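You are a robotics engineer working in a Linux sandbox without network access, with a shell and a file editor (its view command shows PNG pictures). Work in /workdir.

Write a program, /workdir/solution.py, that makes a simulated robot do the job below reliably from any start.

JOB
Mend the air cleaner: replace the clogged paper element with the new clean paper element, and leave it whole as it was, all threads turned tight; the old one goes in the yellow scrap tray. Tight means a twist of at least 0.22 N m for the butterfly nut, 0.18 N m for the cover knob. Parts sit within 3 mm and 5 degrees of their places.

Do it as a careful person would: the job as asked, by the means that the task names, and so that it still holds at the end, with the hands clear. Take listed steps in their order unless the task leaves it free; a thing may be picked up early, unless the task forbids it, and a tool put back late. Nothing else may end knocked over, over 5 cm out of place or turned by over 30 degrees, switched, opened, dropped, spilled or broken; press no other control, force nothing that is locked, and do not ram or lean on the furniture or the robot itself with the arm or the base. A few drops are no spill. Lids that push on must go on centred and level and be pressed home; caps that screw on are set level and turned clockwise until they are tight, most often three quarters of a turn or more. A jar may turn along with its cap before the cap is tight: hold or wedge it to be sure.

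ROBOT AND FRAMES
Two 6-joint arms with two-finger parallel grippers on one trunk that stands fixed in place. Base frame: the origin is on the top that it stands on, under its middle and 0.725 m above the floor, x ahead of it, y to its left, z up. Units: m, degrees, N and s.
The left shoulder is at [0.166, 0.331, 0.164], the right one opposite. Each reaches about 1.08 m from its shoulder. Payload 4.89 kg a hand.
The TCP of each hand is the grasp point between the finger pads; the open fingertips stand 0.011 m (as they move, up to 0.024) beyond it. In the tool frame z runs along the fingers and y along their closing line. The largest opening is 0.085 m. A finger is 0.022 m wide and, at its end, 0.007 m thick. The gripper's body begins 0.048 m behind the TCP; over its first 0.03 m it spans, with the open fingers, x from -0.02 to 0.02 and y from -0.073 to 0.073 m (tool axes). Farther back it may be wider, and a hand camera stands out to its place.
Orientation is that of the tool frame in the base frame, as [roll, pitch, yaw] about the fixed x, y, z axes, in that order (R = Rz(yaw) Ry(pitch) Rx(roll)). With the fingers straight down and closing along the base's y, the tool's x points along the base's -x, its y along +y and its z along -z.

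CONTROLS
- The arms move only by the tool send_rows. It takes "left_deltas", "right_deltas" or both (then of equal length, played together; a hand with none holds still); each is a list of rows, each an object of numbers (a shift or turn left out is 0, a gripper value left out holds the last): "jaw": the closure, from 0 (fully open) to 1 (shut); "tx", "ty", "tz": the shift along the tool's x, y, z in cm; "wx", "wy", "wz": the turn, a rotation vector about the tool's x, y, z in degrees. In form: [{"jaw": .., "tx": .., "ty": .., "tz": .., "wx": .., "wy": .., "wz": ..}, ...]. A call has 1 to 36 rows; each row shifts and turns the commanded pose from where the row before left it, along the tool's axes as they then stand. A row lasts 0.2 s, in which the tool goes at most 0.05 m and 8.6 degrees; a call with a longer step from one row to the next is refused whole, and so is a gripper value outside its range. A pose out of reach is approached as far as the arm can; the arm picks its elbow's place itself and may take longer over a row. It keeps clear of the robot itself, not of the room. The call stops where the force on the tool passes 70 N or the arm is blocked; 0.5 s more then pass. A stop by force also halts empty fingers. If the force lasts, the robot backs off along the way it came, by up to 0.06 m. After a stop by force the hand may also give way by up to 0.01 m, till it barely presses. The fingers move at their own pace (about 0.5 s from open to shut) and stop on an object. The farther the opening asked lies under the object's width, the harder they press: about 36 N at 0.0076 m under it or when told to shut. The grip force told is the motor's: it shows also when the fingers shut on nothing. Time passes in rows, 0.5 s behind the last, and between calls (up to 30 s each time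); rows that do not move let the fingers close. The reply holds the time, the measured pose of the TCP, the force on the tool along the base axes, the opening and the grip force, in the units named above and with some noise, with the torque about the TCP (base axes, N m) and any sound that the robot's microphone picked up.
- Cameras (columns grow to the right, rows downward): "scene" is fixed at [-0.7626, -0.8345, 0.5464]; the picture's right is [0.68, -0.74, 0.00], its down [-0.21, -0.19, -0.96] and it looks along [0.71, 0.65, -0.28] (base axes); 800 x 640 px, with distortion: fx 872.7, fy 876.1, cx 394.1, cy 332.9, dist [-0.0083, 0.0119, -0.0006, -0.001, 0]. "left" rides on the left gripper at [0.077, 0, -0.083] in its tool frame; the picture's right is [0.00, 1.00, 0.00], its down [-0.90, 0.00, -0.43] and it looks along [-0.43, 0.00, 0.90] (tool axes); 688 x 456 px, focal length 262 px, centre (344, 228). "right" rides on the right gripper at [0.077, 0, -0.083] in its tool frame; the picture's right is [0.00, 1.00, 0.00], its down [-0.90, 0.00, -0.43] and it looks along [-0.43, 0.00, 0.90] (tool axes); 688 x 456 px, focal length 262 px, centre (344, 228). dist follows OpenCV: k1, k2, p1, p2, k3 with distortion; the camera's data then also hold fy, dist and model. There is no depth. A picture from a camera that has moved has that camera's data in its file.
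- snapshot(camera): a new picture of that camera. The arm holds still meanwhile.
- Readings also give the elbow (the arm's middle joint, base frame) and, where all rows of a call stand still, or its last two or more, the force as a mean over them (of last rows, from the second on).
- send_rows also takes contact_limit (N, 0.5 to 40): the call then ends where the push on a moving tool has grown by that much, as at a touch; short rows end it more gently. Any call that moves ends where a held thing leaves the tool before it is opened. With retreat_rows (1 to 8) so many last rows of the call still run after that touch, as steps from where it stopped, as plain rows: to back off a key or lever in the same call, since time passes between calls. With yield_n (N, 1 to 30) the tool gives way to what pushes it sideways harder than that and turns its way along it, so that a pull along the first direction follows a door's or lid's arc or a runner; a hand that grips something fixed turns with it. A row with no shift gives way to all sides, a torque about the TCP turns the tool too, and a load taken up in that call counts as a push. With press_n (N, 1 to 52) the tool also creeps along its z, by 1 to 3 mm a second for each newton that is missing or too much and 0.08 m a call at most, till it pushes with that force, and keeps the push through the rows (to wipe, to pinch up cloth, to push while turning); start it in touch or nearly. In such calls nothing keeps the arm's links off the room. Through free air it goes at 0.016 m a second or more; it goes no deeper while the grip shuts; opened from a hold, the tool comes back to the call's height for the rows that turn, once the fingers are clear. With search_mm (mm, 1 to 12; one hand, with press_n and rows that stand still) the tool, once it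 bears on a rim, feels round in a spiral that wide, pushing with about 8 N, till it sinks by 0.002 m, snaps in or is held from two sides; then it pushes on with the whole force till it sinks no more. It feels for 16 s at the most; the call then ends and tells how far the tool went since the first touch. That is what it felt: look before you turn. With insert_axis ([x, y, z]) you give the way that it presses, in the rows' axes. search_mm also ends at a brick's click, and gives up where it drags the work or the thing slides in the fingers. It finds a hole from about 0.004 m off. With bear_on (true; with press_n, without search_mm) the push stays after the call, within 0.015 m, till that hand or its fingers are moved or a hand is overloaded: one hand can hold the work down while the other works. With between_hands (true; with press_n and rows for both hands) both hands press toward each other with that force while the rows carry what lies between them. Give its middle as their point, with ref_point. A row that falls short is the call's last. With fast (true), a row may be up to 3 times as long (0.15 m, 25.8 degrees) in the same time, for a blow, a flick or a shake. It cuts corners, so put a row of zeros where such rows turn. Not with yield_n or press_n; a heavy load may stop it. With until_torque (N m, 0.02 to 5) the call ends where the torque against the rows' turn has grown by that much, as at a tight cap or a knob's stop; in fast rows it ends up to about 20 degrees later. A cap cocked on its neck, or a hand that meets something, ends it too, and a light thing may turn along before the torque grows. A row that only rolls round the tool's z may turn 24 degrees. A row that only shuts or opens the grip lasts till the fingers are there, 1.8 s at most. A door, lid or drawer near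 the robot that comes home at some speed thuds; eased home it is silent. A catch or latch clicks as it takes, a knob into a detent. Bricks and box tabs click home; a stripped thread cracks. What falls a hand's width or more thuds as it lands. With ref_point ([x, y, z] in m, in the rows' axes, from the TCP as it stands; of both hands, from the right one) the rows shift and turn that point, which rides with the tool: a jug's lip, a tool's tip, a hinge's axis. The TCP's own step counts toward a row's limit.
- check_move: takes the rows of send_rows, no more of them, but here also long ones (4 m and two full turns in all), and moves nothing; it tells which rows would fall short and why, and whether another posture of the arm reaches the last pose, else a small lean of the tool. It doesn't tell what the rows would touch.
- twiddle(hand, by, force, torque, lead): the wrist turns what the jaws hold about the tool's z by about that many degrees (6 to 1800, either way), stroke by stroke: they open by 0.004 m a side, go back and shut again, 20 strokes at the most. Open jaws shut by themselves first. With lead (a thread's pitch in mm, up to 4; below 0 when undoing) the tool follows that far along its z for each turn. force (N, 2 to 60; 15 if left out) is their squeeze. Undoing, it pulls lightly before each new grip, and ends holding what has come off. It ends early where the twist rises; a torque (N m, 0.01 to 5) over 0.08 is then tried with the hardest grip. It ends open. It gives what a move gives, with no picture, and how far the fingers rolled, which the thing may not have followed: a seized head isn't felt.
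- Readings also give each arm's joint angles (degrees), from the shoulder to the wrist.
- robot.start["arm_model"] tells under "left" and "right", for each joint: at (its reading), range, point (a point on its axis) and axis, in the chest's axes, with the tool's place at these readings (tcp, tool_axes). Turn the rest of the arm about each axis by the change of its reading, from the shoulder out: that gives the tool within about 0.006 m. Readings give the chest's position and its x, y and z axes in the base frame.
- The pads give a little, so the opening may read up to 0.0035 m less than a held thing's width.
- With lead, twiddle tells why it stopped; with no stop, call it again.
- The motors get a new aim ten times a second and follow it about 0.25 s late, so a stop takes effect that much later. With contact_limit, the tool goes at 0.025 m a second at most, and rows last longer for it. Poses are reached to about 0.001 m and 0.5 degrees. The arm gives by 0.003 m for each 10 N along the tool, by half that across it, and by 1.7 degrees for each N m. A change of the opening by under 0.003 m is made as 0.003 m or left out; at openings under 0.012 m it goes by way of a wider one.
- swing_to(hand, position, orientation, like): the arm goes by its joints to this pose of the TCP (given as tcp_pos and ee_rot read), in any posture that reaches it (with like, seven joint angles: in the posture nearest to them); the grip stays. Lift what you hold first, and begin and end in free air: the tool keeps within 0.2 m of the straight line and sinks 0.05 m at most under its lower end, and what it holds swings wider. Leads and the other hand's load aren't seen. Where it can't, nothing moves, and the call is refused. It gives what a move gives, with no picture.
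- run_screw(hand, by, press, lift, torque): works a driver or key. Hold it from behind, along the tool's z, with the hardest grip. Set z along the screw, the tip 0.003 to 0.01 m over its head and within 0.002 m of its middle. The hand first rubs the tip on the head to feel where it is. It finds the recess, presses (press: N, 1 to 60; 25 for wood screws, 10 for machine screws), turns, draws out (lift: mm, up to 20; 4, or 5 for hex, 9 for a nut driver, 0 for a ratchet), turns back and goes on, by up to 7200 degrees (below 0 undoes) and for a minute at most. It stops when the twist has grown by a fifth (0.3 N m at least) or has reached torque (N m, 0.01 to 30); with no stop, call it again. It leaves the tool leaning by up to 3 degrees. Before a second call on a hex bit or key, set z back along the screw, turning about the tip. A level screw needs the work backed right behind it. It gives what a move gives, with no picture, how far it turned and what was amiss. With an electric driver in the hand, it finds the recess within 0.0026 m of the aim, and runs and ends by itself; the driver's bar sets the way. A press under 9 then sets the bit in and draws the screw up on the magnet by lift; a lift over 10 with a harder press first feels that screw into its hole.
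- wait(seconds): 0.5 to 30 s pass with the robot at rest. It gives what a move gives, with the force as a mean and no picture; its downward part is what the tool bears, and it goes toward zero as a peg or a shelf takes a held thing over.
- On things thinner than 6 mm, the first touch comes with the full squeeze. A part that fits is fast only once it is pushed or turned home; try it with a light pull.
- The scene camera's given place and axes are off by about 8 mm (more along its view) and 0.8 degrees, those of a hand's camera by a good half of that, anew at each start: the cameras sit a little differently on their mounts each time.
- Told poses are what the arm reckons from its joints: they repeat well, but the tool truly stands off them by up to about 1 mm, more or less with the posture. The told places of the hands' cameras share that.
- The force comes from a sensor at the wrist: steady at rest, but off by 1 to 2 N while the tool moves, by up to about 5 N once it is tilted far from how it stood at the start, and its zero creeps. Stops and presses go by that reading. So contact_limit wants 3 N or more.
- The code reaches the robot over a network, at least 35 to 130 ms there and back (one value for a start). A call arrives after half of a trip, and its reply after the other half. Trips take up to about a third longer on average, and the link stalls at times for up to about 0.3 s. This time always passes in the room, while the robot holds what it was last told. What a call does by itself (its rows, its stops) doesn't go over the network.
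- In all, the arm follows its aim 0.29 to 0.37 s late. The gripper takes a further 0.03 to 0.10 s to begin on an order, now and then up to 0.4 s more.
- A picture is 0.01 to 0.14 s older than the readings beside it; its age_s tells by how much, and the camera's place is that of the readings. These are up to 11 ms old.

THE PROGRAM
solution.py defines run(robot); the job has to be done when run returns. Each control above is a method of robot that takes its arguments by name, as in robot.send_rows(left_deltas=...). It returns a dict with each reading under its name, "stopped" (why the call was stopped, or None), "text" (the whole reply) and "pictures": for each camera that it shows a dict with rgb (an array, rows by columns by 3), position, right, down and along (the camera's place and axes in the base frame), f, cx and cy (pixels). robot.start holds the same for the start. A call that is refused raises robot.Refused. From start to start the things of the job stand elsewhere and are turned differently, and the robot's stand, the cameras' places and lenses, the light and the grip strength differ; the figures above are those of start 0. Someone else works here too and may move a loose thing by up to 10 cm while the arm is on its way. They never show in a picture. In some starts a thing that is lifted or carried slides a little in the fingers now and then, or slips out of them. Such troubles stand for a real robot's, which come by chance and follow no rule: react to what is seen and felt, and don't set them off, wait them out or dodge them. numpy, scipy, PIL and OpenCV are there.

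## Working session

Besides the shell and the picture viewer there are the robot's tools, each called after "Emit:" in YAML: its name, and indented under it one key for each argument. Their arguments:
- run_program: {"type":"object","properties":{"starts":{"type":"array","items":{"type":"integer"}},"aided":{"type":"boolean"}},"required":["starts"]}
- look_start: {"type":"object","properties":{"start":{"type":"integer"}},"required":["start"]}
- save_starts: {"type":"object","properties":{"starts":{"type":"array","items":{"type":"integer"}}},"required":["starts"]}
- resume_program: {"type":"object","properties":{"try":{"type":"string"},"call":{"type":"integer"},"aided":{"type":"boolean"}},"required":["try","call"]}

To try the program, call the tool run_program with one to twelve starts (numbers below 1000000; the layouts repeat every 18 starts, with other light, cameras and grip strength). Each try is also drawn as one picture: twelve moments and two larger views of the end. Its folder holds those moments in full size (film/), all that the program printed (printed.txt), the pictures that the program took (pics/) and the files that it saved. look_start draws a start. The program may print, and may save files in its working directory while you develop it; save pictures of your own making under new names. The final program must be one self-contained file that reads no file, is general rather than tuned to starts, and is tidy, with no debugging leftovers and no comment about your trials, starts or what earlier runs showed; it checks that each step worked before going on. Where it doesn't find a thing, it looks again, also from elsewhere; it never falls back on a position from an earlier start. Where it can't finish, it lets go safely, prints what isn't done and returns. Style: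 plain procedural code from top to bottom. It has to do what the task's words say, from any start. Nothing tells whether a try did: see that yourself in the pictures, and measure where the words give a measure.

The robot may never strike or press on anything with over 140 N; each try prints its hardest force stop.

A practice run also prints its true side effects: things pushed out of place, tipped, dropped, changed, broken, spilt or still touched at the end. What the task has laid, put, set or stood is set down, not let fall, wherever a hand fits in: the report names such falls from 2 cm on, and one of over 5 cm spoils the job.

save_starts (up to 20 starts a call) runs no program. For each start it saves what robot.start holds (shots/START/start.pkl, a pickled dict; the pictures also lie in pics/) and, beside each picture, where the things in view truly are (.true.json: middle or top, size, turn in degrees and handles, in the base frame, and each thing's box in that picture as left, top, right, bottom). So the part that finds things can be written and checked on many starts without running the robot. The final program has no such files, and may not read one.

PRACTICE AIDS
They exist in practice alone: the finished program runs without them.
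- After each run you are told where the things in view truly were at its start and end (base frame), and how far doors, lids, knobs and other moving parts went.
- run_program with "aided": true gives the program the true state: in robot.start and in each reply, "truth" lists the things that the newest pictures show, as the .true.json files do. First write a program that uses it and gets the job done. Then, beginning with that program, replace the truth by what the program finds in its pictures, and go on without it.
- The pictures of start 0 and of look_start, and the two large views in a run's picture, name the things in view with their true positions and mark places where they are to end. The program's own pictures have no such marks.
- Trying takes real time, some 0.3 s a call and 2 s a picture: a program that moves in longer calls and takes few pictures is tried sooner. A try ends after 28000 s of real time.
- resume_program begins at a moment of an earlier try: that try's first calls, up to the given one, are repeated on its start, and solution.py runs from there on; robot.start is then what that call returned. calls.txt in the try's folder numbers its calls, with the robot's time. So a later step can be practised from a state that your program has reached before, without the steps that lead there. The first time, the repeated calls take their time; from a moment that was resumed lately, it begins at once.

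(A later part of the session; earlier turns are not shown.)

```bash
cd /workdir/dev; cat f_job.py z_run.py; cat harness.py; cat inj.py
```

```text
# ---------------------------------------------------------------- parts on the stud

def sits_at(s, name):
    """Look at the stud from above and note where a part sits on it; gives its height over its seat."""
    travel(s, np.r_[s.stud + max(0.195, s.places[name][2, 3] + height_of(name) + 0.035) * UP, easy_heading(s, s.stud), 0])
    view = look(s)
    note_moves(s, view, name)
    score, place = spot_on_stud(s, view, name)
    if score < 0.75 * convincing(name):
        raise Trouble(f"the {name} does not show on the stud")
    s.places[name] = place
    return place[2, 3] - PARTS[name].seat


def stroke_end(s, side):
    """The hand's heading at the anticlockwise (1) or clockwise (-1) end of a half turn."""
    return easy_heading(s, s.stud) - 10 + 90 * side


def unscrew(s, name):
    """Undo the knob or the nut by half turns, till a light pull lifts it."""
    turns = 0
    while turns < 12:
        slack = upward_force(s)
        close_on(s, name)
        turns += (stroke_end(s, 1) - s.pose[3]) / 360
        if not spin(s, stroke_end(s, 1) - s.pose[3]):
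            release(s)
            break
        low = raised(s.pose, PITCH / 2)
        move(s, raised(low, 3.5 * MM))
        if slack - upward_force(s) < 3:
            s.turns.setdefault(name, turns)
            return
        move(s, low)
        release(s)
        spin(s, -180)
    raise Trouble(f"the {name} does not come undone")


def take_from_stud(s, name):
    """Grip a part where it sits on the stud, and undo it if it has a thread."""
    part = PARTS[name]
    jaws(s, wide_for(s, name))
    over = sits_at(s, name)
    heading = {"knob": stroke_end(s, -1),
               "nut": nearest(bearing(s.places[name][:3, 0]) + WING_LAG, stroke_end(s, 0), 180)}.get(name, easy_heading(s, s.stud))
    s.places[name][:3, 3] = s.stud + (part.seat + (over if over > 3 * MM else 0)) * UP
    pose = grip_pose(name, s.places[name][:3, 3], heading)
    travel(s, raised(pose, max(STUD_TOP + 0.02 - pose[2], 0.035)))
    if not move(s, pose, contact_limit=6):
        raise Trouble(f"the fingers met something on their way to the {name}")
    if name in TIGHT:
        unscrew(s, name)
    else:
        close_on(s, name, WIDE_OPEN if name == "seal" else part.bite)


def wiggle_down(s, by):
    """Go down a little while circling and twisting to and fro."""
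    circle = [[np.cos(i * np.pi / 4) * 1.5 * MM, np.sin(i * np.pi / 4) * 1.5 * MM, -by * i / 8, 7 * (-1) ** i, 0] for i in range(8)]
    return move(s, *(s.pose + circle), raised(s.pose, -by))


def push_seal_down(s):
    """The seal drags on the stud and catches on its step, so it is wiggled down the last stretch."""
    move(s, raised(s.pose, -0.014), contact_limit=8)
    jaws(s, 0)
    move(s, raised(s.pose, STUD_STEP + 2 * MM - load(s)[2, 3]), contact_limit=30)
    for _ in range(20):
        if load(s)[2, 3] < PARTS["seal"].seat + 3 * MM:
            move(s, raised(s.pose, -5 * MM), contact_limit=9)
            return
        if not wiggle_down(s, 2.5 * MM) or s.reply["left_ft_force"][2] > 25:
            break
    raise Trouble("the seal does not go down the stud")


def lower_onto_stud(s):
    """Bring the load down the stud to its seat or, if it has a thread, to the start of that."""
    name = s.holding
    heading = stroke_end(s, 1) if name in TIGHT else easy_heading(s, s.stud)
    goal = PARTS[name].seat + s.turns.get(name, 0) * PITCH
    travel(s, standing_pose(s, s.stud + (STUD_TOP + LIFT) * UP, heading))
    check_hold(s)
    move(s, standing_pose(s, s.stud + (STUD_TOP + 0.008) * UP, heading))
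    s.touching = True
    if name == "seal":
        return push_seal_down(s)
    for _ in range(12):
        to_go = load(s)[2, 3] - goal
        if to_go < 2 * MM:
            return
        rubs = name == "foam" and to_go < 0.035
        if stopped_by(s, "force on the tool") and not rubs:
            send(s, [{}] * 3, s.pose, press_n=8, search_mm=3, insert_axis=(-s.aim[2, :3]).tolist())
        else:
            move(s, raised(s.pose, -to_go - 3 * MM), contact_limit=16 if rubs else 7)
    raise Trouble(f"the {name} does not go down the stud")


def screw_down(s):
    """Run the knob or nut down by half turns till it bears; then pull it up twice, to double the twist asked."""
    name, to_go, stops, twist = s.holding, s.turns[s.holding], 0, 0.14
    move(s, raised(s.pose, -2 * MM))
    for _ in range(30):
        before, pace = s.pose[3], 3 if stops else 5 if to_go < 1.7 else 12
        stroke_done = spin(s, stroke_end(s, -1) - before, pace, until_torque=twist)
        stops += stopped_by(s, "torque")
        to_go -= (before - s.pose[3]) / 360
        release(s)
        if stops and to_go > 1.5:
            raise Trouble(f"the {name} binds before it is down")
        if stops == 3:
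            return
        if stroke_done:
            wings = nearest(bearing(s.places[name][:3, 0]) - WING_LAG, stroke_end(s, 0.4), 180)
            spin(s, (wings if name == "nut" else stroke_end(s, 1)) - s.pose[3])
        move(s, grip_pose(name, s.stud + (PARTS[name].seat + max(to_go, 0) * PITCH) * UP, s.pose[3]))
        unloaded = s.reply["left_ft_torque"][2]
        close_on(s, name)
        if stops:
            twist = max(2 * TIGHT[name] - (s.reply["left_ft_torque"][2] - unloaded), 0.1)
    release(s)
    raise Trouble(f"the {name} does not get tight")


# ---------------------------------------------------------------- the job

def get_hold(s, name):
    """Have a part in the fingers and lift it clear, wherever it is now."""
    for _ in range(7):
        if s.holding:
            return lift(s)
        if on_stud(s, s.places[name]) and tilt_of(s.places[name]) < ASKEW:
            take_from_stud(s, name)
        elif len(s.tried) < 2 and plain_grips(s, name):
            pick_up(s, name)
        elif len(s.tried) < 4 and pinches(s, name):
            rescue(s, name)
        elif neighbours := tall_neighbours(s, name):
            s.tried = []
            attempt(s, take_off, neighbours[0])
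        else:
            shove(s, name)
    raise Trouble(f"the {name} could not be stood up")


def take_off(s, name):
    get_hold(s, name)
    park(s)


def throw_out(s, name):
    """Stand a part in the scrap tray, unless that has been done and it is seen to be there."""
    middle = middle_of(name, s.places[name])
    if s.scrapped and in_tray(s, middle, 0.025):
        return find(s, look_at(s, middle, 0.22, 0, 20), name)
    s.scrapped = False
    get_hold(s, name)
    hover(s, [s.tray[:3, 3]])
    if not (tray_in_place(s, look(s)) and tray_in_place(s, set_down(s, s.tray[:3, 3]))):
        raise Trouble("the scrap tray is not where it was")
    s.scrapped = True


def put_on(s, name):
    if s.holding or on_stud(s, s.places[name]):
        take_off(s, name)
    get_hold(s, name)
    lower_onto_stud(s)
    (screw_down if name in TIGHT else release)(s)
    rise(s, max(STUD_TOP + 0.02, s.pose[2] + 0.035))
    if abs(sits_at(s, name)) > 4 * MM:
        raise Trouble(f"the {name} is not on its seat")


def recover(s, name):
    """After a mishap, see whether the part is still held, and else where it is."""
    if s.holding:
        with suppress(Trouble):
            check_hold(s)
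    if not s.holding:
        if s.touching:
            jaws(s, wide_for(s, name))
        s.touching = False
        search(s, name)
    if name == "old element":
        search_tray(s)


def attempt(s, step, name):
    losses = 0
    for number in range(TRIES):
        try:
            if number:
                recover(s, name)
            return step(s, name)
        except (Trouble, s.robot.Refused) as trouble:
            print(f"Trouble: {trouble}")
            losses += isinstance(trouble, Lost)
            if losses == 2:
                break
    raise Trouble(f"gave up on the {name}")


def begin(robot):
    s = SimpleNamespace(robot=robot, reply=robot.start, mount=np.eye(4), white=None, places={}, holding=None, held=None,
                        touching=False, tray=None, stud=None, floors={}, turns={}, tried=[], scrapped=False)
    s.shoulder = np.add(robot.start["arm_model"]["left"]["point"][0], robot.start["chest position"])
    s.fixtures = {
        "mast": drum(np.eye(4), 0.056, 0.09) + [box([-0.015, 0, 0.1], [0.095, 0.028, 0.015]), rod([-0.02, 0, 0.11], [-0.15, 0, 0.7], 0.02)],
        "beyond the bench": [box([BENCH[1, 0] + 0.5, 0, 0.5], [0.5, 2, 1])],
        "left base": [rod(s.shoulder * [1, 1, 0], s.shoulder + 0.02 * UP, 0.07)]}
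    adopt_measured_pose(s)
    return s


def get_ready(s):
    stow_right_arm(s)
    try:
        calibrate(s, survey(s))
    except Trouble as trouble:
        print(f"Trouble: {trouble}")
        s.places.clear()
        calibrate(s, survey(s))


def withdraw(s):
    """Put down what is still held, if need be on whatever is under it, and take the hand clear."""
    with suppress(Trouble, s.robot.Refused):
        if s.holding:
            get_hold(s, s.holding)
            park(s)
    with suppress(Trouble, s.robot.Refused):
        if s.holding:
            move(s, raised(s.pose, -s.pose[2]), contact_limit=5)
            release(s)
    with suppress(Trouble, s.robot.Refused):
        if s.touching:
            jaws(s, opening(s) + 0.025)
        rise(s, 0.2)
        if s.stud is not None:
            travel(s, np.r_[s.stud + 0.28 * UP, easy_heading(s, s.stud), 0])


def run(robot):
    s = begin(robot)
    steps = [(take_off, name) for name in ("knob", "cover", "nut", "seal", "lid", "foam")]
    steps += [(throw_out, "old element")]
    steps += [(put_on, name) for name in ("new element", "foam", "lid", "seal", "nut", "cover", "knob")]
    steps += [(throw_out, "old element")]
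    try:
        get_ready(s)
        while steps:
            attempt(s, *steps[0])
            steps.pop(0)
        print("The air cleaner is mended.")
    except (Trouble, robot.Refused) as trouble:
        print(f"Stopped: {trouble}.")
        print("Not done:", ", ".join(f"{step.__name__.replace('_', ' ')} the {name}" for step, name in steps))
    withdraw(s)


# ======== development harness
import pickle as _pk, builtins as _b, time as _time, traceback as _tb
np.set_printoptions(precision=4, suppress=True, linewidth=200)
_H = SimpleNamespace(n=0, shots=[], truth={}, reply=None, s=None, depth=0, states={}, part=None)
def log(*a):
    with open('log.txt', 'a') as f: _b.print(*a, file=f)
class _Proxy:
    def __init__(self, robot):
        self._r = robot; self.start = robot.start; self.Refused = robot.Refused; _H.reply = robot.start; self._t(robot.start)
    def _t(self, r):
        t = r.get('truth') or []
        t = t['things'] if isinstance(t, dict) else t
        for x in t:
            o = _H.truth.get(x['name']); key = 'centre' if 'centre' in x else 'top'
            if o and key in x and np.linalg.norm(np.subtract(o[key], x[key])) > 0.0025 and x['name'] != _NAMES.get(_H.part):
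                log(f"[{_H.n}] MOVED {x['name']} {o[key]} yaw {o['yaw']} (call {o['n']}) -> {x[key]} yaw {x['yaw']} tilt {x.get('tilt')}")
            _H.truth[x['name']] = dict(x, n=_H.n)
        return t
    def __getattr__(self, name):
        def f(**k):
            drop = name == 'send_rows' and 'inject' in globals() and inject(k)
            r = getattr(self._r, name)(**k); _H.n += 1
            if drop:
                r = self._r.send_rows(left_deltas=[{'jaw': _H.jaw}, {}]); _H.n += 1
                r['stopped'] = 'stopped in row 1 (left hand): the held thing left the tool'; log(f'[{_H.n}] !! INJECTED slip of {_H.s.holding} at {r["left_tcp_pos"]}')
            elif 'jaw' in k.get('left_deltas', [{}])[0]: _H.jaw = k['left_deltas'][0]['jaw']
            t = self._t(r)
            if name == 'snapshot':
                p = dict(r['pictures'][k['camera']]); p['rgb'] = cv2.imencode('.png', p['rgb'])[1]
                s = _H.s
                _H.shots.append(dict(pic=p, n=_H.n, truth=t, reply={a: b for a, b in _H.reply.items() if a not in ('pictures', 'truth')},
                                     state=_state(s)))
            elif 'left_tcp_pos' in r:
                _H.reply = r
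                o = {a: b for a, b in k.items() if 'deltas' not in a}; rows = k.get('left_deltas', [])
                what = 'jaw %.4f' % ((1 - rows[0]['jaw']) * .085) if rows and 'jaw' in rows[0] else 'spin' if rows and list(rows[0]) == ['wz'] else name[:4]
                log(f"    .{_H.n} t={r['time_s']} {what} {o or ''} p={r['left_tcp_pos']} y={r['left_ee_rot'][2]} F={r['left_ft_force']} Tz={r['left_ft_torque'][2]} o={r['left_opening']} g={r['left_finger_force']}",
                    ('STOP ' + r['stopped'].split('hand): ')[-1][:60]) if r['stopped'] else '', [l[:200] for l in r['text'].split('\n') if not l.startswith(('left_', 'right_', 'chest', 'time_s', 'left joints', 'right joints', 'stopped', 'stops so', 'head pan'))] or '')
            return r
        return f
def _state(s):
    return s and _pk.loads(_pk.dumps({a: b for a, b in vars(s).items() if a not in ('robot', 'reply', 'views')}))
_NAMES = {'knob': 'cover knob', 'cover': 'cleaner cover', 'nut': 'butterfly nut', 'seal': 'rubber seal', 'lid': 'element lid', 'foam': 'foam sleeve', 'old element': 'clogged paper element', 'new element': 'clean paper element'}
def _cmp(name, place):
    x = _H.truth.get(_NAMES[name])
    if place is None: return 'none'
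    c = carried(place, [0, 0, (0.017 if name == 'nut' else height_of(name)) / 2])
    mine = f"c={c} tilt={np.degrees(np.arccos(np.clip(place[2,2],-1,1))):.1f} yaw={bearing(place[:3,0]):.0f}"
    return mine + (f" err={np.round((c - x['centre']) * 1000, 1)} true tilt={x['tilt']} yaw={x['yaw']} age={_H.n - x['n']}" if x else '')
def _wrap(fname):
    g = globals()
    if fname not in g: return
    f = g[fname]
    def w(*a, **k):
        s = a[0] if a and isinstance(a[0], SimpleNamespace) and hasattr(a[0], 'robot') else None
        if s: _H.s = s
        name = next((x for x in a if isinstance(x, str) and x in PARTS), None)
        if s and fname in _TOP: _H.part = name; _H.states[(_H.n, fname, name)] = _state(s); log(f'[{_H.n}] >> {fname} {name or ""}')
        t0 = _time.process_time()
        try: r = f(*a, **k)
        except Exception as e:
            if not getattr(e, 'told', 0): log(f'[{_H.n}] !! {fname} {name}: {e!r}')
            e.told = 1
            raise
        s = _H.s; name = name or (s and s.holding)
        txt = ''; r0 = r
        if fname == 'check_hold': r = r.score
        if name and s:
            txt = _cmp(name, tool(s) @ s.held if s.holding == name else s.places.get(name))
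            if s.holding == name: txt += f' held={np.round(s.held[:3,3]*1000,1)}'
        if fname == 'calibrate':
            txt = f"mount={np.round(s.mount[:3,3]*1000,1)} {np.round(Rotation.from_matrix(s.mount[:3,:3]).as_rotvec(degrees=True),2)} stud={s.stud} white={s.white}\n   el {_cmp('new element', s.places['new element'])}\n   tray {s.tray[:2,3]} {bearing(s.tray[:3,0]):.0f} true {[_H.truth.get('air scrap', {}).get(q) for q in ('top', 'yaw')]} plate {s.fixtures['base plate'][0][:5]}"
            L = s.fixtures.get('leaflet')
            txt += f"\n   leaflet {L and (L[1][:2], L[1][4].round(3), bearing(L[1][[7,10]]).round(1) - 90)} true {[_H.truth.get('air cleaner leaflet', {}).get(q) for q in ('centre', 'yaw')]}"
        log(f"[{_H.n}] {fname} {name or ''} -> {round(float(r), 4) if isinstance(r, (float, bool, np.bool_)) else ''} {txt} cpu={_time.process_time() - t0:.1f}")
        return r0
    g[fname] = w; w.__name__ = fname
_TOP = ('take_off', 'put_on', 'throw_out')
for _f in _TOP + ('survey', 'calibrate', 'find', 'check_hold', 'unscrew', 'screw_down', 'sits_at', 'rescue', 'shove', 'search', 'lower_onto_stud'): _wrap(_f)
_run = run
def run(robot):
    try: (globals().get('experiment') or _run)(_Proxy(robot))
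    except Exception: log(_tb.format_exc()); _b.print(_tb.format_exc().strip().split("\n")[-1][:100])
    finally:
        _pk.dump(_H.shots, open('shots.pkl', 'wb')); _pk.dump(_H.states, open('states.pkl', 'wb'))
_H.rng = None; _H.dropped = set()
def inject(k):
    """Let the load slip once in each step, at a random row of a carry."""
    s = _H.s; rows = k.get('left_deltas')
    if not (s and s.holding and rows and 'tx' in rows[0]): return False
    if _H.rng is None: _H.rng = np.random.default_rng(int(abs(s.mount[0, 3]) * 1e9))
    path = sum(np.linalg.norm([r.get(q, 0) for q in ('tx', 'ty', 'tz')]) for r in rows)
    key = (s.holding, _H.phase)
    if path < 8 or 'contact_limit' in k or key in _H.dropped: return False
    _H.dropped.add(key)
    if s.holding == 'cover' and not key[1] and _H.rng.random() < 0.6: return False
    i = _H.rng.integers(1, len(rows) - 1); rows = [dict(r) for r in (rows + [{}])[:i + 2]]
    rows[i]['jaw'] = float(max(0, 1 - (opening(s) + 0.008) / .085)); k['left_deltas'] = rows
    return True
TRIES = 8
_attempt = attempt; _H.lost = set()
def _dummy(s, name):
    _H.part = name; _H.states[(_H.n, 'dummy', name)] = _state(s); log(f'[{_H.n}] >> dummy {name}')
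    get_hold(s, name)
    if (name, 1) not in _H.dropped: travel(s, standing_pose(s, s.stud + (STUD_TOP + LIFT) * UP, easy_heading(s, s.stud)))
    park(s)
def attempt(s, step, name):
    _H.phase = int(step is put_on); _H.step_at = _H.n
    if name in _H.lost: return
    try: _attempt(s, _dummy if _H.lost and step is put_on else step, name); log(f'[{_H.n}] !! OK {name} in {_H.n - _H.step_at}')
    except (Trouble, TimeoutError) as e:
        log(f'[{_H.n}] !! FAILED {name}'); _H.lost.add(name); s.tried = []; _H.step_at = _H.n
        if s.holding: release(s)
        rise(s, 0.2)
_search = search
def search(s, name):
    if _H.n - _H.step_at > 420: raise TimeoutError
    return _search(s, name)
def print(*a):
    if not a[0].startswith('Trouble'): _b.print(*a)
```

```bash
cd /workdir/dev; cat c_vision.py
```

```text
# ---------------------------------------------------------------- seeing

def look(s):
    """A picture of the left hand's camera, with all that is needed to measure in it."""
    picture = s.robot.snapshot(camera="left")["pictures"]["left"]
    focal = np.array([picture["f"], picture.get("fy", picture["f"])])
    centre = np.array([picture["cx"], picture["cy"]])
    rgb = np.asarray(picture["rgb"], np.float32) / 255
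    if picture.get("dist") is not None:
        lens = np.array([[focal[0], 0, centre[0]], [0, focal[1], centre[1]], [0, 0, 1]])
        rgb = cv2.undistort(rgb, lens, np.asarray(picture["dist"], float))
    if s.white is None:
        lit = rgb[(rgb.min(axis=2) > 0.2) & (rgb.max(axis=2) < 0.9)]
        s.white = np.median(lit / lit.mean(axis=1, keepdims=True), axis=0)
    rgb = cv2.GaussianBlur(rgb / s.white, (0, 0), 0.7)
    shades = np.sqrt(rgb + 0.02) @ np.float32([[0.33, 1, 0], [0.33, -1, 1], [0.33, 0, -1]])
    told = frame(picture["position"], np.column_stack([picture["right"], picture["down"], picture["along"]]))
    return SimpleNamespace(rgb=rgb, shades=shades, hsv=cv2.cvtColor(rgb, cv2.COLOR_RGB2HSV), focal=focal, centre=centre,
                           told=told, camera=told @ s.mount, hand=tool(s), opening=opening(s), places=s.places)


def project(view, points):
    local = carried(np.linalg.inv(view.camera), points)
    return local[..., :2] / np.maximum(local[..., 2:], MM) * view.focal + view.centre


def rays(view, pixels):
    flat = (np.reshape(pixels, (-1, 2)) - view.centre) / view.focal
    return np.c_[flat, np.ones(len(flat))] @ view.camera[:3, :3].T


def on_level(view, pixels, z):
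    """The points at height z that show at these pixels."""
    along, eye = rays(view, pixels), view.camera[:3, 3]
    return eye + along * (z - eye[2]) / np.minimum(along[:, 2:], -0.05)


def sample(image, pixels):
    return cv2.remap(image, pixels.astype(np.float32), None, cv2.INTER_LINEAR, borderMode=cv2.BORDER_REPLICATE)


def colour_mask(view, colour):
    """The pixels of a colour; for black and steel, those that stand out from the grey around them."""
    hue, saturation, value = view.hsv.transpose(2, 0, 1)
    if colour not in COLOURS:
        around = cv2.medianBlur(np.uint8(np.clip(value, 0, 1) * 255), 101 if colour == "black" else 21) / 255
        ratio = (value + 0.01) / (around + 0.01)
        mask = ((ratio < 0.6 if colour == "black" else np.abs(ratio - 1) > 0.18) & (saturation < 0.4)).astype(np.uint8)
        return cv2.morphologyEx(mask, cv2.MORPH_CLOSE, np.ones((5, 5)))
    middle, half, least = COLOURS[colour]
    return ((np.abs(nearest(hue, middle) - middle) < half) & (saturation > least) & (value > 0.08)).astype(np.uint8)


@cache
def outline(name):
    """Points on a part's edges and the edges' directions there, in its own frame."""
    points, directions = [], []
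    for radius, z in PARTS[name].rims:
        angle = np.linspace(0, 2 * np.pi, int(20 + 1.5 * radius), endpoint=False)
        points.append(np.c_[radius * np.cos(angle), radius * np.sin(angle), np.full_like(angle, z)])
        directions.append(np.c_[-np.sin(angle), np.cos(angle), np.zeros_like(angle)])
    if name == "nut":
        for end in (-1, 1):
            corners = np.array([[(end * radius, face, z) for radius, z in WING] for face in (-WING_HALF, WING_HALF)])
            lines = [side[i:i + 2] for side in corners for i in range(len(WING) - 1)] + [corners[:, 1], corners[:, 2]]
            for start, stop in lines:
                count = int(np.linalg.norm(stop - start) / 1.5)
                points.append(start + np.outer((np.arange(count) + 0.5) / count, stop - start))
                directions.append(np.tile((stop - start) / np.linalg.norm(stop - start), (count, 1)))
    return np.vstack(points) * MM, np.vstack(directions)


def in_sight(view, points):
    """Which points lie within the picture and are not hidden by the hand."""
    pixels = project(view, points)
    framed = ((pixels > 3) & (pixels < np.array(view.rgb.shape[1::-1]) - 4)).all(axis=1)
    to_hand = np.linalg.inv(view.hand)
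    eye, ends = carried(to_hand, view.camera[:3, 3]), carried(to_hand, points)
    tip, half = fingertip(view.opening), view.opening / 2
    for x in (-0.012, 0, 0.012, 0.02):
        share = (eye[0] - x) / np.maximum(eye[0] - ends[:, 0], 1e-6)
        _, y, z = (eye + (ends - eye) * share[:, None]).T
        finger = (x < 0.02) & (z < tip + MM) & (np.abs(y) > half - MM) & (np.abs(y) < half + 0.01 + 0.3 * (tip - z))
        links = (z < tip - 0.04) & (np.abs(y) > half - 0.008) & (np.abs(y) < 0.075)
        framed &= ~((share < 1) & (finger | links | ((z < -0.046) & (np.abs(y) < 0.075))))
    return framed


def behind(eye, points, name, place):
    """Which points a part hides from an eye."""
    to_part = np.linalg.inv(place)
    starts = carried(to_part, points) / MM
    toward = carried(to_part, eye) / MM - starts
    steps = starts[:, None] + toward[:, None] * np.geomspace(0.003, 0.9, 70)[:, None]
    radius, z = np.hypot(steps[..., 0], steps[..., 1]), steps[..., 2]
    hidden = np.zeros(len(points), bool)
    for outer, inner, low, high in PARTS[name].tubes:
        hidden |= ((radius < outer - 0.3) & (radius > inner + 0.3) & (z > low) & (z < high - 0.2)).any(axis=1)
    if name == "nut":
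        inside = (np.abs(steps[..., 1]) < WING_HALF) & (radius > WING[0, 0])
        for corner, side in zip(WING, np.diff(WING, axis=0)):
            inside &= side[0] * (z - corner[1]) < side[1] * (np.abs(steps[..., 0]) - corner[0])
        hidden |= inside.any(axis=1)
    return hidden


def project_edges(view, points, directions):
    """The pixels of points on edges, and the edges' normals in the picture."""
    pixels = project(view, points)
    along = project(view, points + 0.1 * MM * directions) - pixels
    return pixels, along[..., ::-1] * [1, -1] / (np.linalg.norm(along, axis=-1, keepdims=True) + 1e-12)


def visible_edges(view, name, place):
    """A part's edge points that show in a view, with their pixels and normals."""
    points, directions = outline(name)
    points, directions, eye = carried(place, points), directions @ place[:3, :3].T, view.camera[:3, 3]
    shown = in_sight(view, points) & ~behind(eye, points, name, place)
    for other, there in view.places.items():
        if other != name and is_tall(other) and 0.035 < np.linalg.norm(there[:2, 3] - place[:2, 3]) < 0.09:
            shown &= ~behind(eye, points, other, there)
    return points[shown], *project_edges(view, points[shown], directions[shown])


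def edge_support(view, pixels, normals):
    """From 0 to 1, how plainly an edge with the given normal runs through each pixel."""
    def contrast(direction):
        return np.linalg.norm(sample(view.shades, pixels + direction) - sample(view.shades, pixels - direction), axis=-1)
    across, along = contrast(normals), contrast(normals[..., ::-1] * [1, -1])
    return across ** 2 / (across ** 2 + (3 * along) ** 2 + 0.025 ** 2)


def supports(views, name, place):
    """The edge support of each point of a part's outline that shows in the pictures."""
    support = []
    for view in views:
        _, pixels, normals = visible_edges(view, name, place)
        if len(pixels):
            support.extend(edge_support(view, pixels[None], normals[None])[0])
    return np.array(support)


def match(views, name, place):
    """From 0 to 1, how well the pictures bear out a part at this place."""
    support = supports(views, name, place)
    return float(support.sum() / max(len(support), 25))


def convincing(name):
    """The match from which a part counts as seen; the shiny nut shows fewer edges."""
    return 0.4 if name == "nut" else 0.55


def edge_misses(view, name, place, reach):
    """For edge points with an edge within reach pixels: the point, pixels per metre of its shift, and the miss."""
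    points, pixels, normals = visible_edges(view, name, place)
    if not len(points):
        return points, points, np.zeros(0)
    offsets = np.arange(-reach - 0.75, reach + 0.76, 0.125)
    profile = sample(view.shades, pixels[:, None] + offsets[:, None] * normals[:, None])
    contrast, offsets = np.linalg.norm(profile[:, 12:] - profile[:, :-12], axis=2), offsets[7:-7]
    peak = (contrast[:, 1:-1] >= contrast[:, :-2]) & (contrast[:, 1:-1] > contrast[:, 2:]) & (contrast[:, 1:-1] > 0.015)
    misses = offsets[(contrast[:, 1:-1] * peak * np.exp(-(offsets / reach) ** 2)).argmax(axis=1)]
    slopes = np.column_stack([((project(view, points + 0.1 * MM * axis) - pixels) * normals).sum(axis=1) / (0.1 * MM)
                              for axis in np.eye(3)])
    weight = peak.any(axis=1) / np.sqrt(1 + (misses / (0.3 * reach)) ** 2)
    return points, slopes * weight[:, None], misses * weight


def fit(views, name, place, shift, tilt=(0, 0, 0), axes=np.eye(3), reaches=(4, 3, 2, 1.5, 1.5)):
    """Draw a part's place onto its edges. shift and tilt tell how free it is along and about the axes."""
    freedom = np.kron(np.eye(2), axes) * np.r_[shift, np.radians(tilt)]
    pivot, start, change = carried(place, [0, 0, 0.8 * height_of(name)]), place, np.zeros(6)
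    for reach in reaches:
        points, slopes, misses = (np.concatenate(each) for each in zip(*[edge_misses(v, name, place, reach) for v in views]))
        effect = np.c_[slopes, np.cross(points - pivot, slopes)] @ freedom
        change += np.linalg.solve(effect.T @ effect + np.eye(6), effect.T @ misses - change)
        place = nudged(start, freedom @ change, pivot)
    return place


def slide_to_edges(view, name, place, span):
    """Shift a part on its level, by up to span pixels, to where its edges show best."""
    _, pixels, normals = visible_edges(view, name, place)
    if not len(pixels):
        return place
    shifts = np.mgrid[-span:span + 1, -span:span + 1].reshape(2, -1).T
    best = shifts[edge_support(view, pixels + shifts[:, None], normals[None]).sum(axis=1).argmax()]
    point = carried(place, [0, 0, 0.8 * height_of(name)])
    return frame(on_level(view, project(view, point) + best, point[2])[0] - point) @ place


def locate(view, name, guess, span=10):
    """The place of a part that rests near a guess, and how well it matches."""
    place = fit([view], name, slide_to_edges(view, name, guess, span), (0.01, 0.01, 0), (0, 0, 10))
    return match([view], name, place), place


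def ways_round(name, foot):
    """The places of an upright part that look different."""
    return [frame(foot, turned("Z", angle)) for angle in (range(0, 180, 10) if name == "nut" else [0])]


def ways_to_lie(name, point):
    """The places in which a part can rest with its middle over a point of a level top."""
    turns = [place[:3, :3] for place in ways_round(name, point)]
    for tilt in PARTS[name].tilts:
        rolls = (-20, 20) if (name, tilt) == ("nut", 90) else [0]
        turns += [turned("ZXZ", angle, tilt, roll) for angle in ([0] if tilt == 180 else range(0, 360, 15)) for roll in rolls]
    return [resting(name, axes, point) for axes in turns]


def blobs(mask, least):
    """The pixels of each patch of a mask that has at least so many, the largest first."""
    count, labels, stats, _ = cv2.connectedComponentsWithStats(mask)
    order = sorted(range(1, count), key=lambda i: -stats[i, cv2.CC_STAT_AREA])
    return [np.argwhere(labels == i)[:, ::-1] for i in order if stats[i, cv2.CC_STAT_AREA] >= least]


def bench_mask(s, view):
    """The pixels that are not hidden by the leaflet, whose drawings look like the parts."""
    mask = np.ones(view.rgb.shape[:2], np.uint8)
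    for board in s.fixtures.get("leaflet", [])[:1]:
        axes, eye = board[7:].reshape(3, 3), view.camera[:3, 3]
        along = rays(view, np.argwhere(mask)[:, ::-1]) @ axes
        origin = (eye - board[:3]) @ axes
        length = -origin[0] / np.where(np.abs(along[:, 0]) < 1e-9, 1e-9, along[:, 0])
        hit = (np.abs(origin + along * length[:, None])[:, 1:] < board[4:6] - 0.01).all(axis=1) & (length > 0)
        mask[hit.reshape(mask.shape)] = 0
    return mask


def in_tray(s, point, margin=0.0):
    return s.tray is not None and (np.abs(carried(np.linalg.inv(s.tray), point)[:2]) < TRAY[:2] / 2 - margin).all()


def floor_heights(s, points):
    """The height of the bench, the tray's floor or the cleaner's base plate under each point."""
    return 0.0045 * np.any([gaps(points * [1, 1, 0], [floor])[:, 0] < 0 for floor in s.floors.values()], axis=0)


def ground(s, name, point):
    """The height of whatever else is known to stand at a point of the bench."""
    heights = [floor_heights(s, point[None]).max()]
    for other, place in s.places.items():
        radius = np.linalg.norm(point[:2] - place[:2, 3]) / MM
        heights += [place[2, 3] + high * MM for outer, inner, _, high in PARTS[other].tubes if other != name and inner <= radius < outer]
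    if s.stud is not None and np.linalg.norm(point[:2] - s.stud[:2]) < radius_of("cover"):
        heights.append(ELEMENT.seat)
    return max(heights)


def is_twin(s, name, place):
    """Whether another part that looks the same is known to be at this place."""
    return any(np.linalg.norm(middle_of(name, place) - middle_of(name, there)) < 0.045
               for other, there in s.places.items() if other != name and PARTS[other] is PARTS[name])


def spot(s, view, name, ways=ways_to_lie):
    """Search a whole picture for a part that lies about; gives matches and their places."""
    found, radius, height = [], radius_of(name), height_of(name)
    for pixels in blobs(colour_mask(view, PARTS[name].colour) & bench_mask(s, view), 40):
        for level in np.arange(STUD_TOP, -MM, -0.005):
            point = on_level(view, pixels.mean(axis=0), level + 0.6 * height)[0]
            if ground(s, name, point) >= level:
                break
        middle, sides, _ = rectangle(on_level(view, pixels, level + 0.6 * height))
        if 0.8 * radius < sides[0] < 3 * radius + 1.5 * height and (BENCH[0] < middle).all() and (middle < BENCH[1]).all():
            places = [slide_to_edges(view, name, guess, 12) for guess in ways(name, np.r_[middle, ground(s, name, point)])]
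            places.sort(key=lambda place: -match([view], name, place))
            found += [locate(view, name, place, 1) for place in places[:3]]
    return [(score, place) for score, place in found if not is_twin(s, name, place)]


def scan(s, views, name, point):
    """Try a part in every way it can lie, all over the bench round a point; gives places, the likeliest first."""
    cell = np.ceil(np.hypot(radius_of(name), height_of(name) / 2) / 0.024) * MM
    points, masks = point * [1, 1, 0] + np.mgrid[-220:220, -220:220, :1].reshape(3, -1).T * cell, []
    points[:, 2] = floor_heights(s, points)
    grid = points.reshape(440, 440, 3)
    for view in views:
        mask = bench_mask(s, view)
        if PARTS[name].colour in COLOURS:
            mask &= cv2.dilate(colour_mask(view, PARTS[name].colour), np.ones((7, 7)))
        masks.append((mask, in_sight(view, points + height_of(name) / 2 * UP).reshape(440, 440)))

    @cache
    def layer(height, angle):
        support, count = 0, 0
        for view, (mask, shown) in zip(views, masks):
            pixels, normals = project_edges(view, grid + height * UP, turned("Z", angle)[:, 0])
            support += cv2.dilate(edge_support(view, pixels, normals), None) * sample(mask, pixels) * shown
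            count += shown
        return np.float32((support - 0.5 * cv2.blur(support, (11, 11))) / np.maximum(count, 2))

    places, maps = ways_to_lie(name, np.zeros(3)), []
    for place in places:
        edges, directions = carried(place, outline(name)[0]), outline(name)[1] @ place[:3, :3].T
        top = ~behind(0.3 * UP, edges, name, place) & (np.abs(directions[:, 2]) < 0.8)
        cells = np.c_[edges / cell / [1, 1, 3] + [25, 25, 0], bearing(directions.T) / 22.5][top].round().astype(int)
        maps.append(sum(layer(z * 3 * cell, angle % 8 * 22.5)[x:x - 50, y:y - 50] for x, y, z, angle in cells) / (len(cells) + 20))
    best, way = np.max(maps, axis=0), np.argmax(maps, axis=0)
    peaks = np.argwhere((best == cv2.dilate(best, np.ones((25, 25)))) & (best > 0.2))
    return ranked((best[x, y], frame(grid[x + 25, y + 25]) @ places[way[x, y]]) for x, y in peaks)


def spot_on_stud(s, view, name):
    """The best match for a part at any height on the stud, and its place; near ties go to its seat."""
    guesses = [guess for z in np.arange(PARTS[name].seat, STUD_TOP + 2 * MM, 2 * MM) for guess in ways_round(name, s.stud + z * UP)]
    guesses.sort(key=lambda guess: -match([view], name, guess))
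    places = [fit([view], name, guess, (0.5 * MM, 0.5 * MM, 2 * MM), (0, 0, 5), reaches=(2, 1.5)) for guess in guesses[:30]]
    place = max(places, key=lambda place: match([view], name, place) - 0.004 * min(abs(place[2, 3] - PARTS[name].seat) / MM, 8))
    return match([view], name, place), place


def rectangle(points):
    """Middle, long and short side, and axes of the least rectangle round level points."""
    middle, sides, angle = cv2.minAreaRect((points[:, :2] / MM).astype(np.float32))
    return np.array(middle) * MM, np.sort(sides)[::-1] * MM, turned("Z", angle + (0 if sides[0] > sides[1] else 90))


def spot_tray(s, view):
    """Note the scrap tray's place if the picture shows it whole."""
    mask = cv2.morphologyEx(colour_mask(view, "yellow") & bench_mask(s, view), cv2.MORPH_CLOSE, np.ones((3, 3)))
    for pixels in blobs(mask, 500):
        middle, sides, axes = rectangle(on_level(view, pixels, TRAY[2]))
        if np.abs(sides - TRAY[:2]).max() < 0.015:
            s.tray, s.floors["tray"] = frame([*middle, 0.004], axes), box([*middle, 0], TRAY / 2, axes)
            s.fixtures["tray"] = [box([*middle, TRAY[2] / 2] + side * axes @ (axis * TRAY / 2), (1 - axis) * TRAY / 2, axes, MM)
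                                  for axis in np.eye(3)[:2] for side in (-1, 1)]
            return True
    return False


def textured_points(first, second):
    """Points in space that can be followed from one view to another near it."""
    images = [np.uint8(np.clip(view.rgb.mean(axis=2), 0, 1) * 255) for view in (first, second)]
    before = cv2.goodFeaturesToTrack(images[0], 1500, 0.01, 4)[:, 0]
    guess = project(second, on_level(first, before, 0.12)).astype(np.float32)
    after, followed, _ = cv2.calcOpticalFlowPyrLK(*images, before, guess, winSize=(15, 15), maxLevel=2,
                                                  flags=cv2.OPTFLOW_USE_INITIAL_FLOW)
    one, two = rays(first, before), rays(second, after)
    normal, baseline = np.cross(one, two), second.camera[:3, 3] - first.camera[:3, 3]
    square = (normal ** 2).sum(axis=1) + 1e-12
    points = first.camera[:3, 3] + one * ((np.cross(baseline, two) * normal).sum(axis=1) / square)[:, None]
    return points[(followed[:, 0] > 0) & (np.abs(normal @ baseline) < 2.5 * MM * np.sqrt(square))]


def spot_leaflet(s, points):
    """Note where the leaflet stands if enough of the points lie on a board that leans like it."""
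    points = points[(points[:, 2] > 0.01) & (points[:, 2] < LEAFLET.height) & (np.hypot(*points[:, :2].T) < 0.9)]
    best = (np.zeros(0), 0, 0)
    for angle in np.arange(-90, 90, 0.5):
        depth = points @ turned("Z", angle)[:, 0] - LEAFLET.slope * points[:, 2]
        counts, edges = np.histogram(depth, np.arange(-0.9, 0.9, 0.004))
        front = edges[np.convolve(counts, [1, 1, 1], "same").argmax()] + 0.002
        best = max(best, (points[np.abs(depth - front) < 0.006], angle, front), key=lambda option: len(option[0]))
    inliers, angle, front = best
    if len(inliers) < 60:
        return False
    axes = turned("Z", angle)
    across = np.sort(inliers @ axes[:, 1])
    start = max(across, key=lambda edge: np.sum((across >= edge) & (across < edge + LEAFLET.width - 0.02)))
    end = across[across < start + LEAFLET.width - 0.02].max()
    middle, half = (start + end) / 2, max(LEAFLET.width - 0.01 - (end - start) / 2, LEAFLET.width / 2)
    top = LEAFLET.height * np.array([LEAFLET.slope, 0, 1])
    s.fixtures["leaflet"] = [
        box(axes @ ([front, middle, 0] + top / 2), [0.005, half, np.linalg.norm(top) / 2], axes @ turned("Y", bearing(top[::-2]))),
        box(axes @ [front + LEAFLET.depth / 2, middle, 0], [LEAFLET.depth / 2, half, 0.005], axes),
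        box(axes @ [front + 0.85 * LEAFLET.depth, middle, 0.1], [0.15 * LEAFLET.depth, half, 0.1], axes)]
    return True
```

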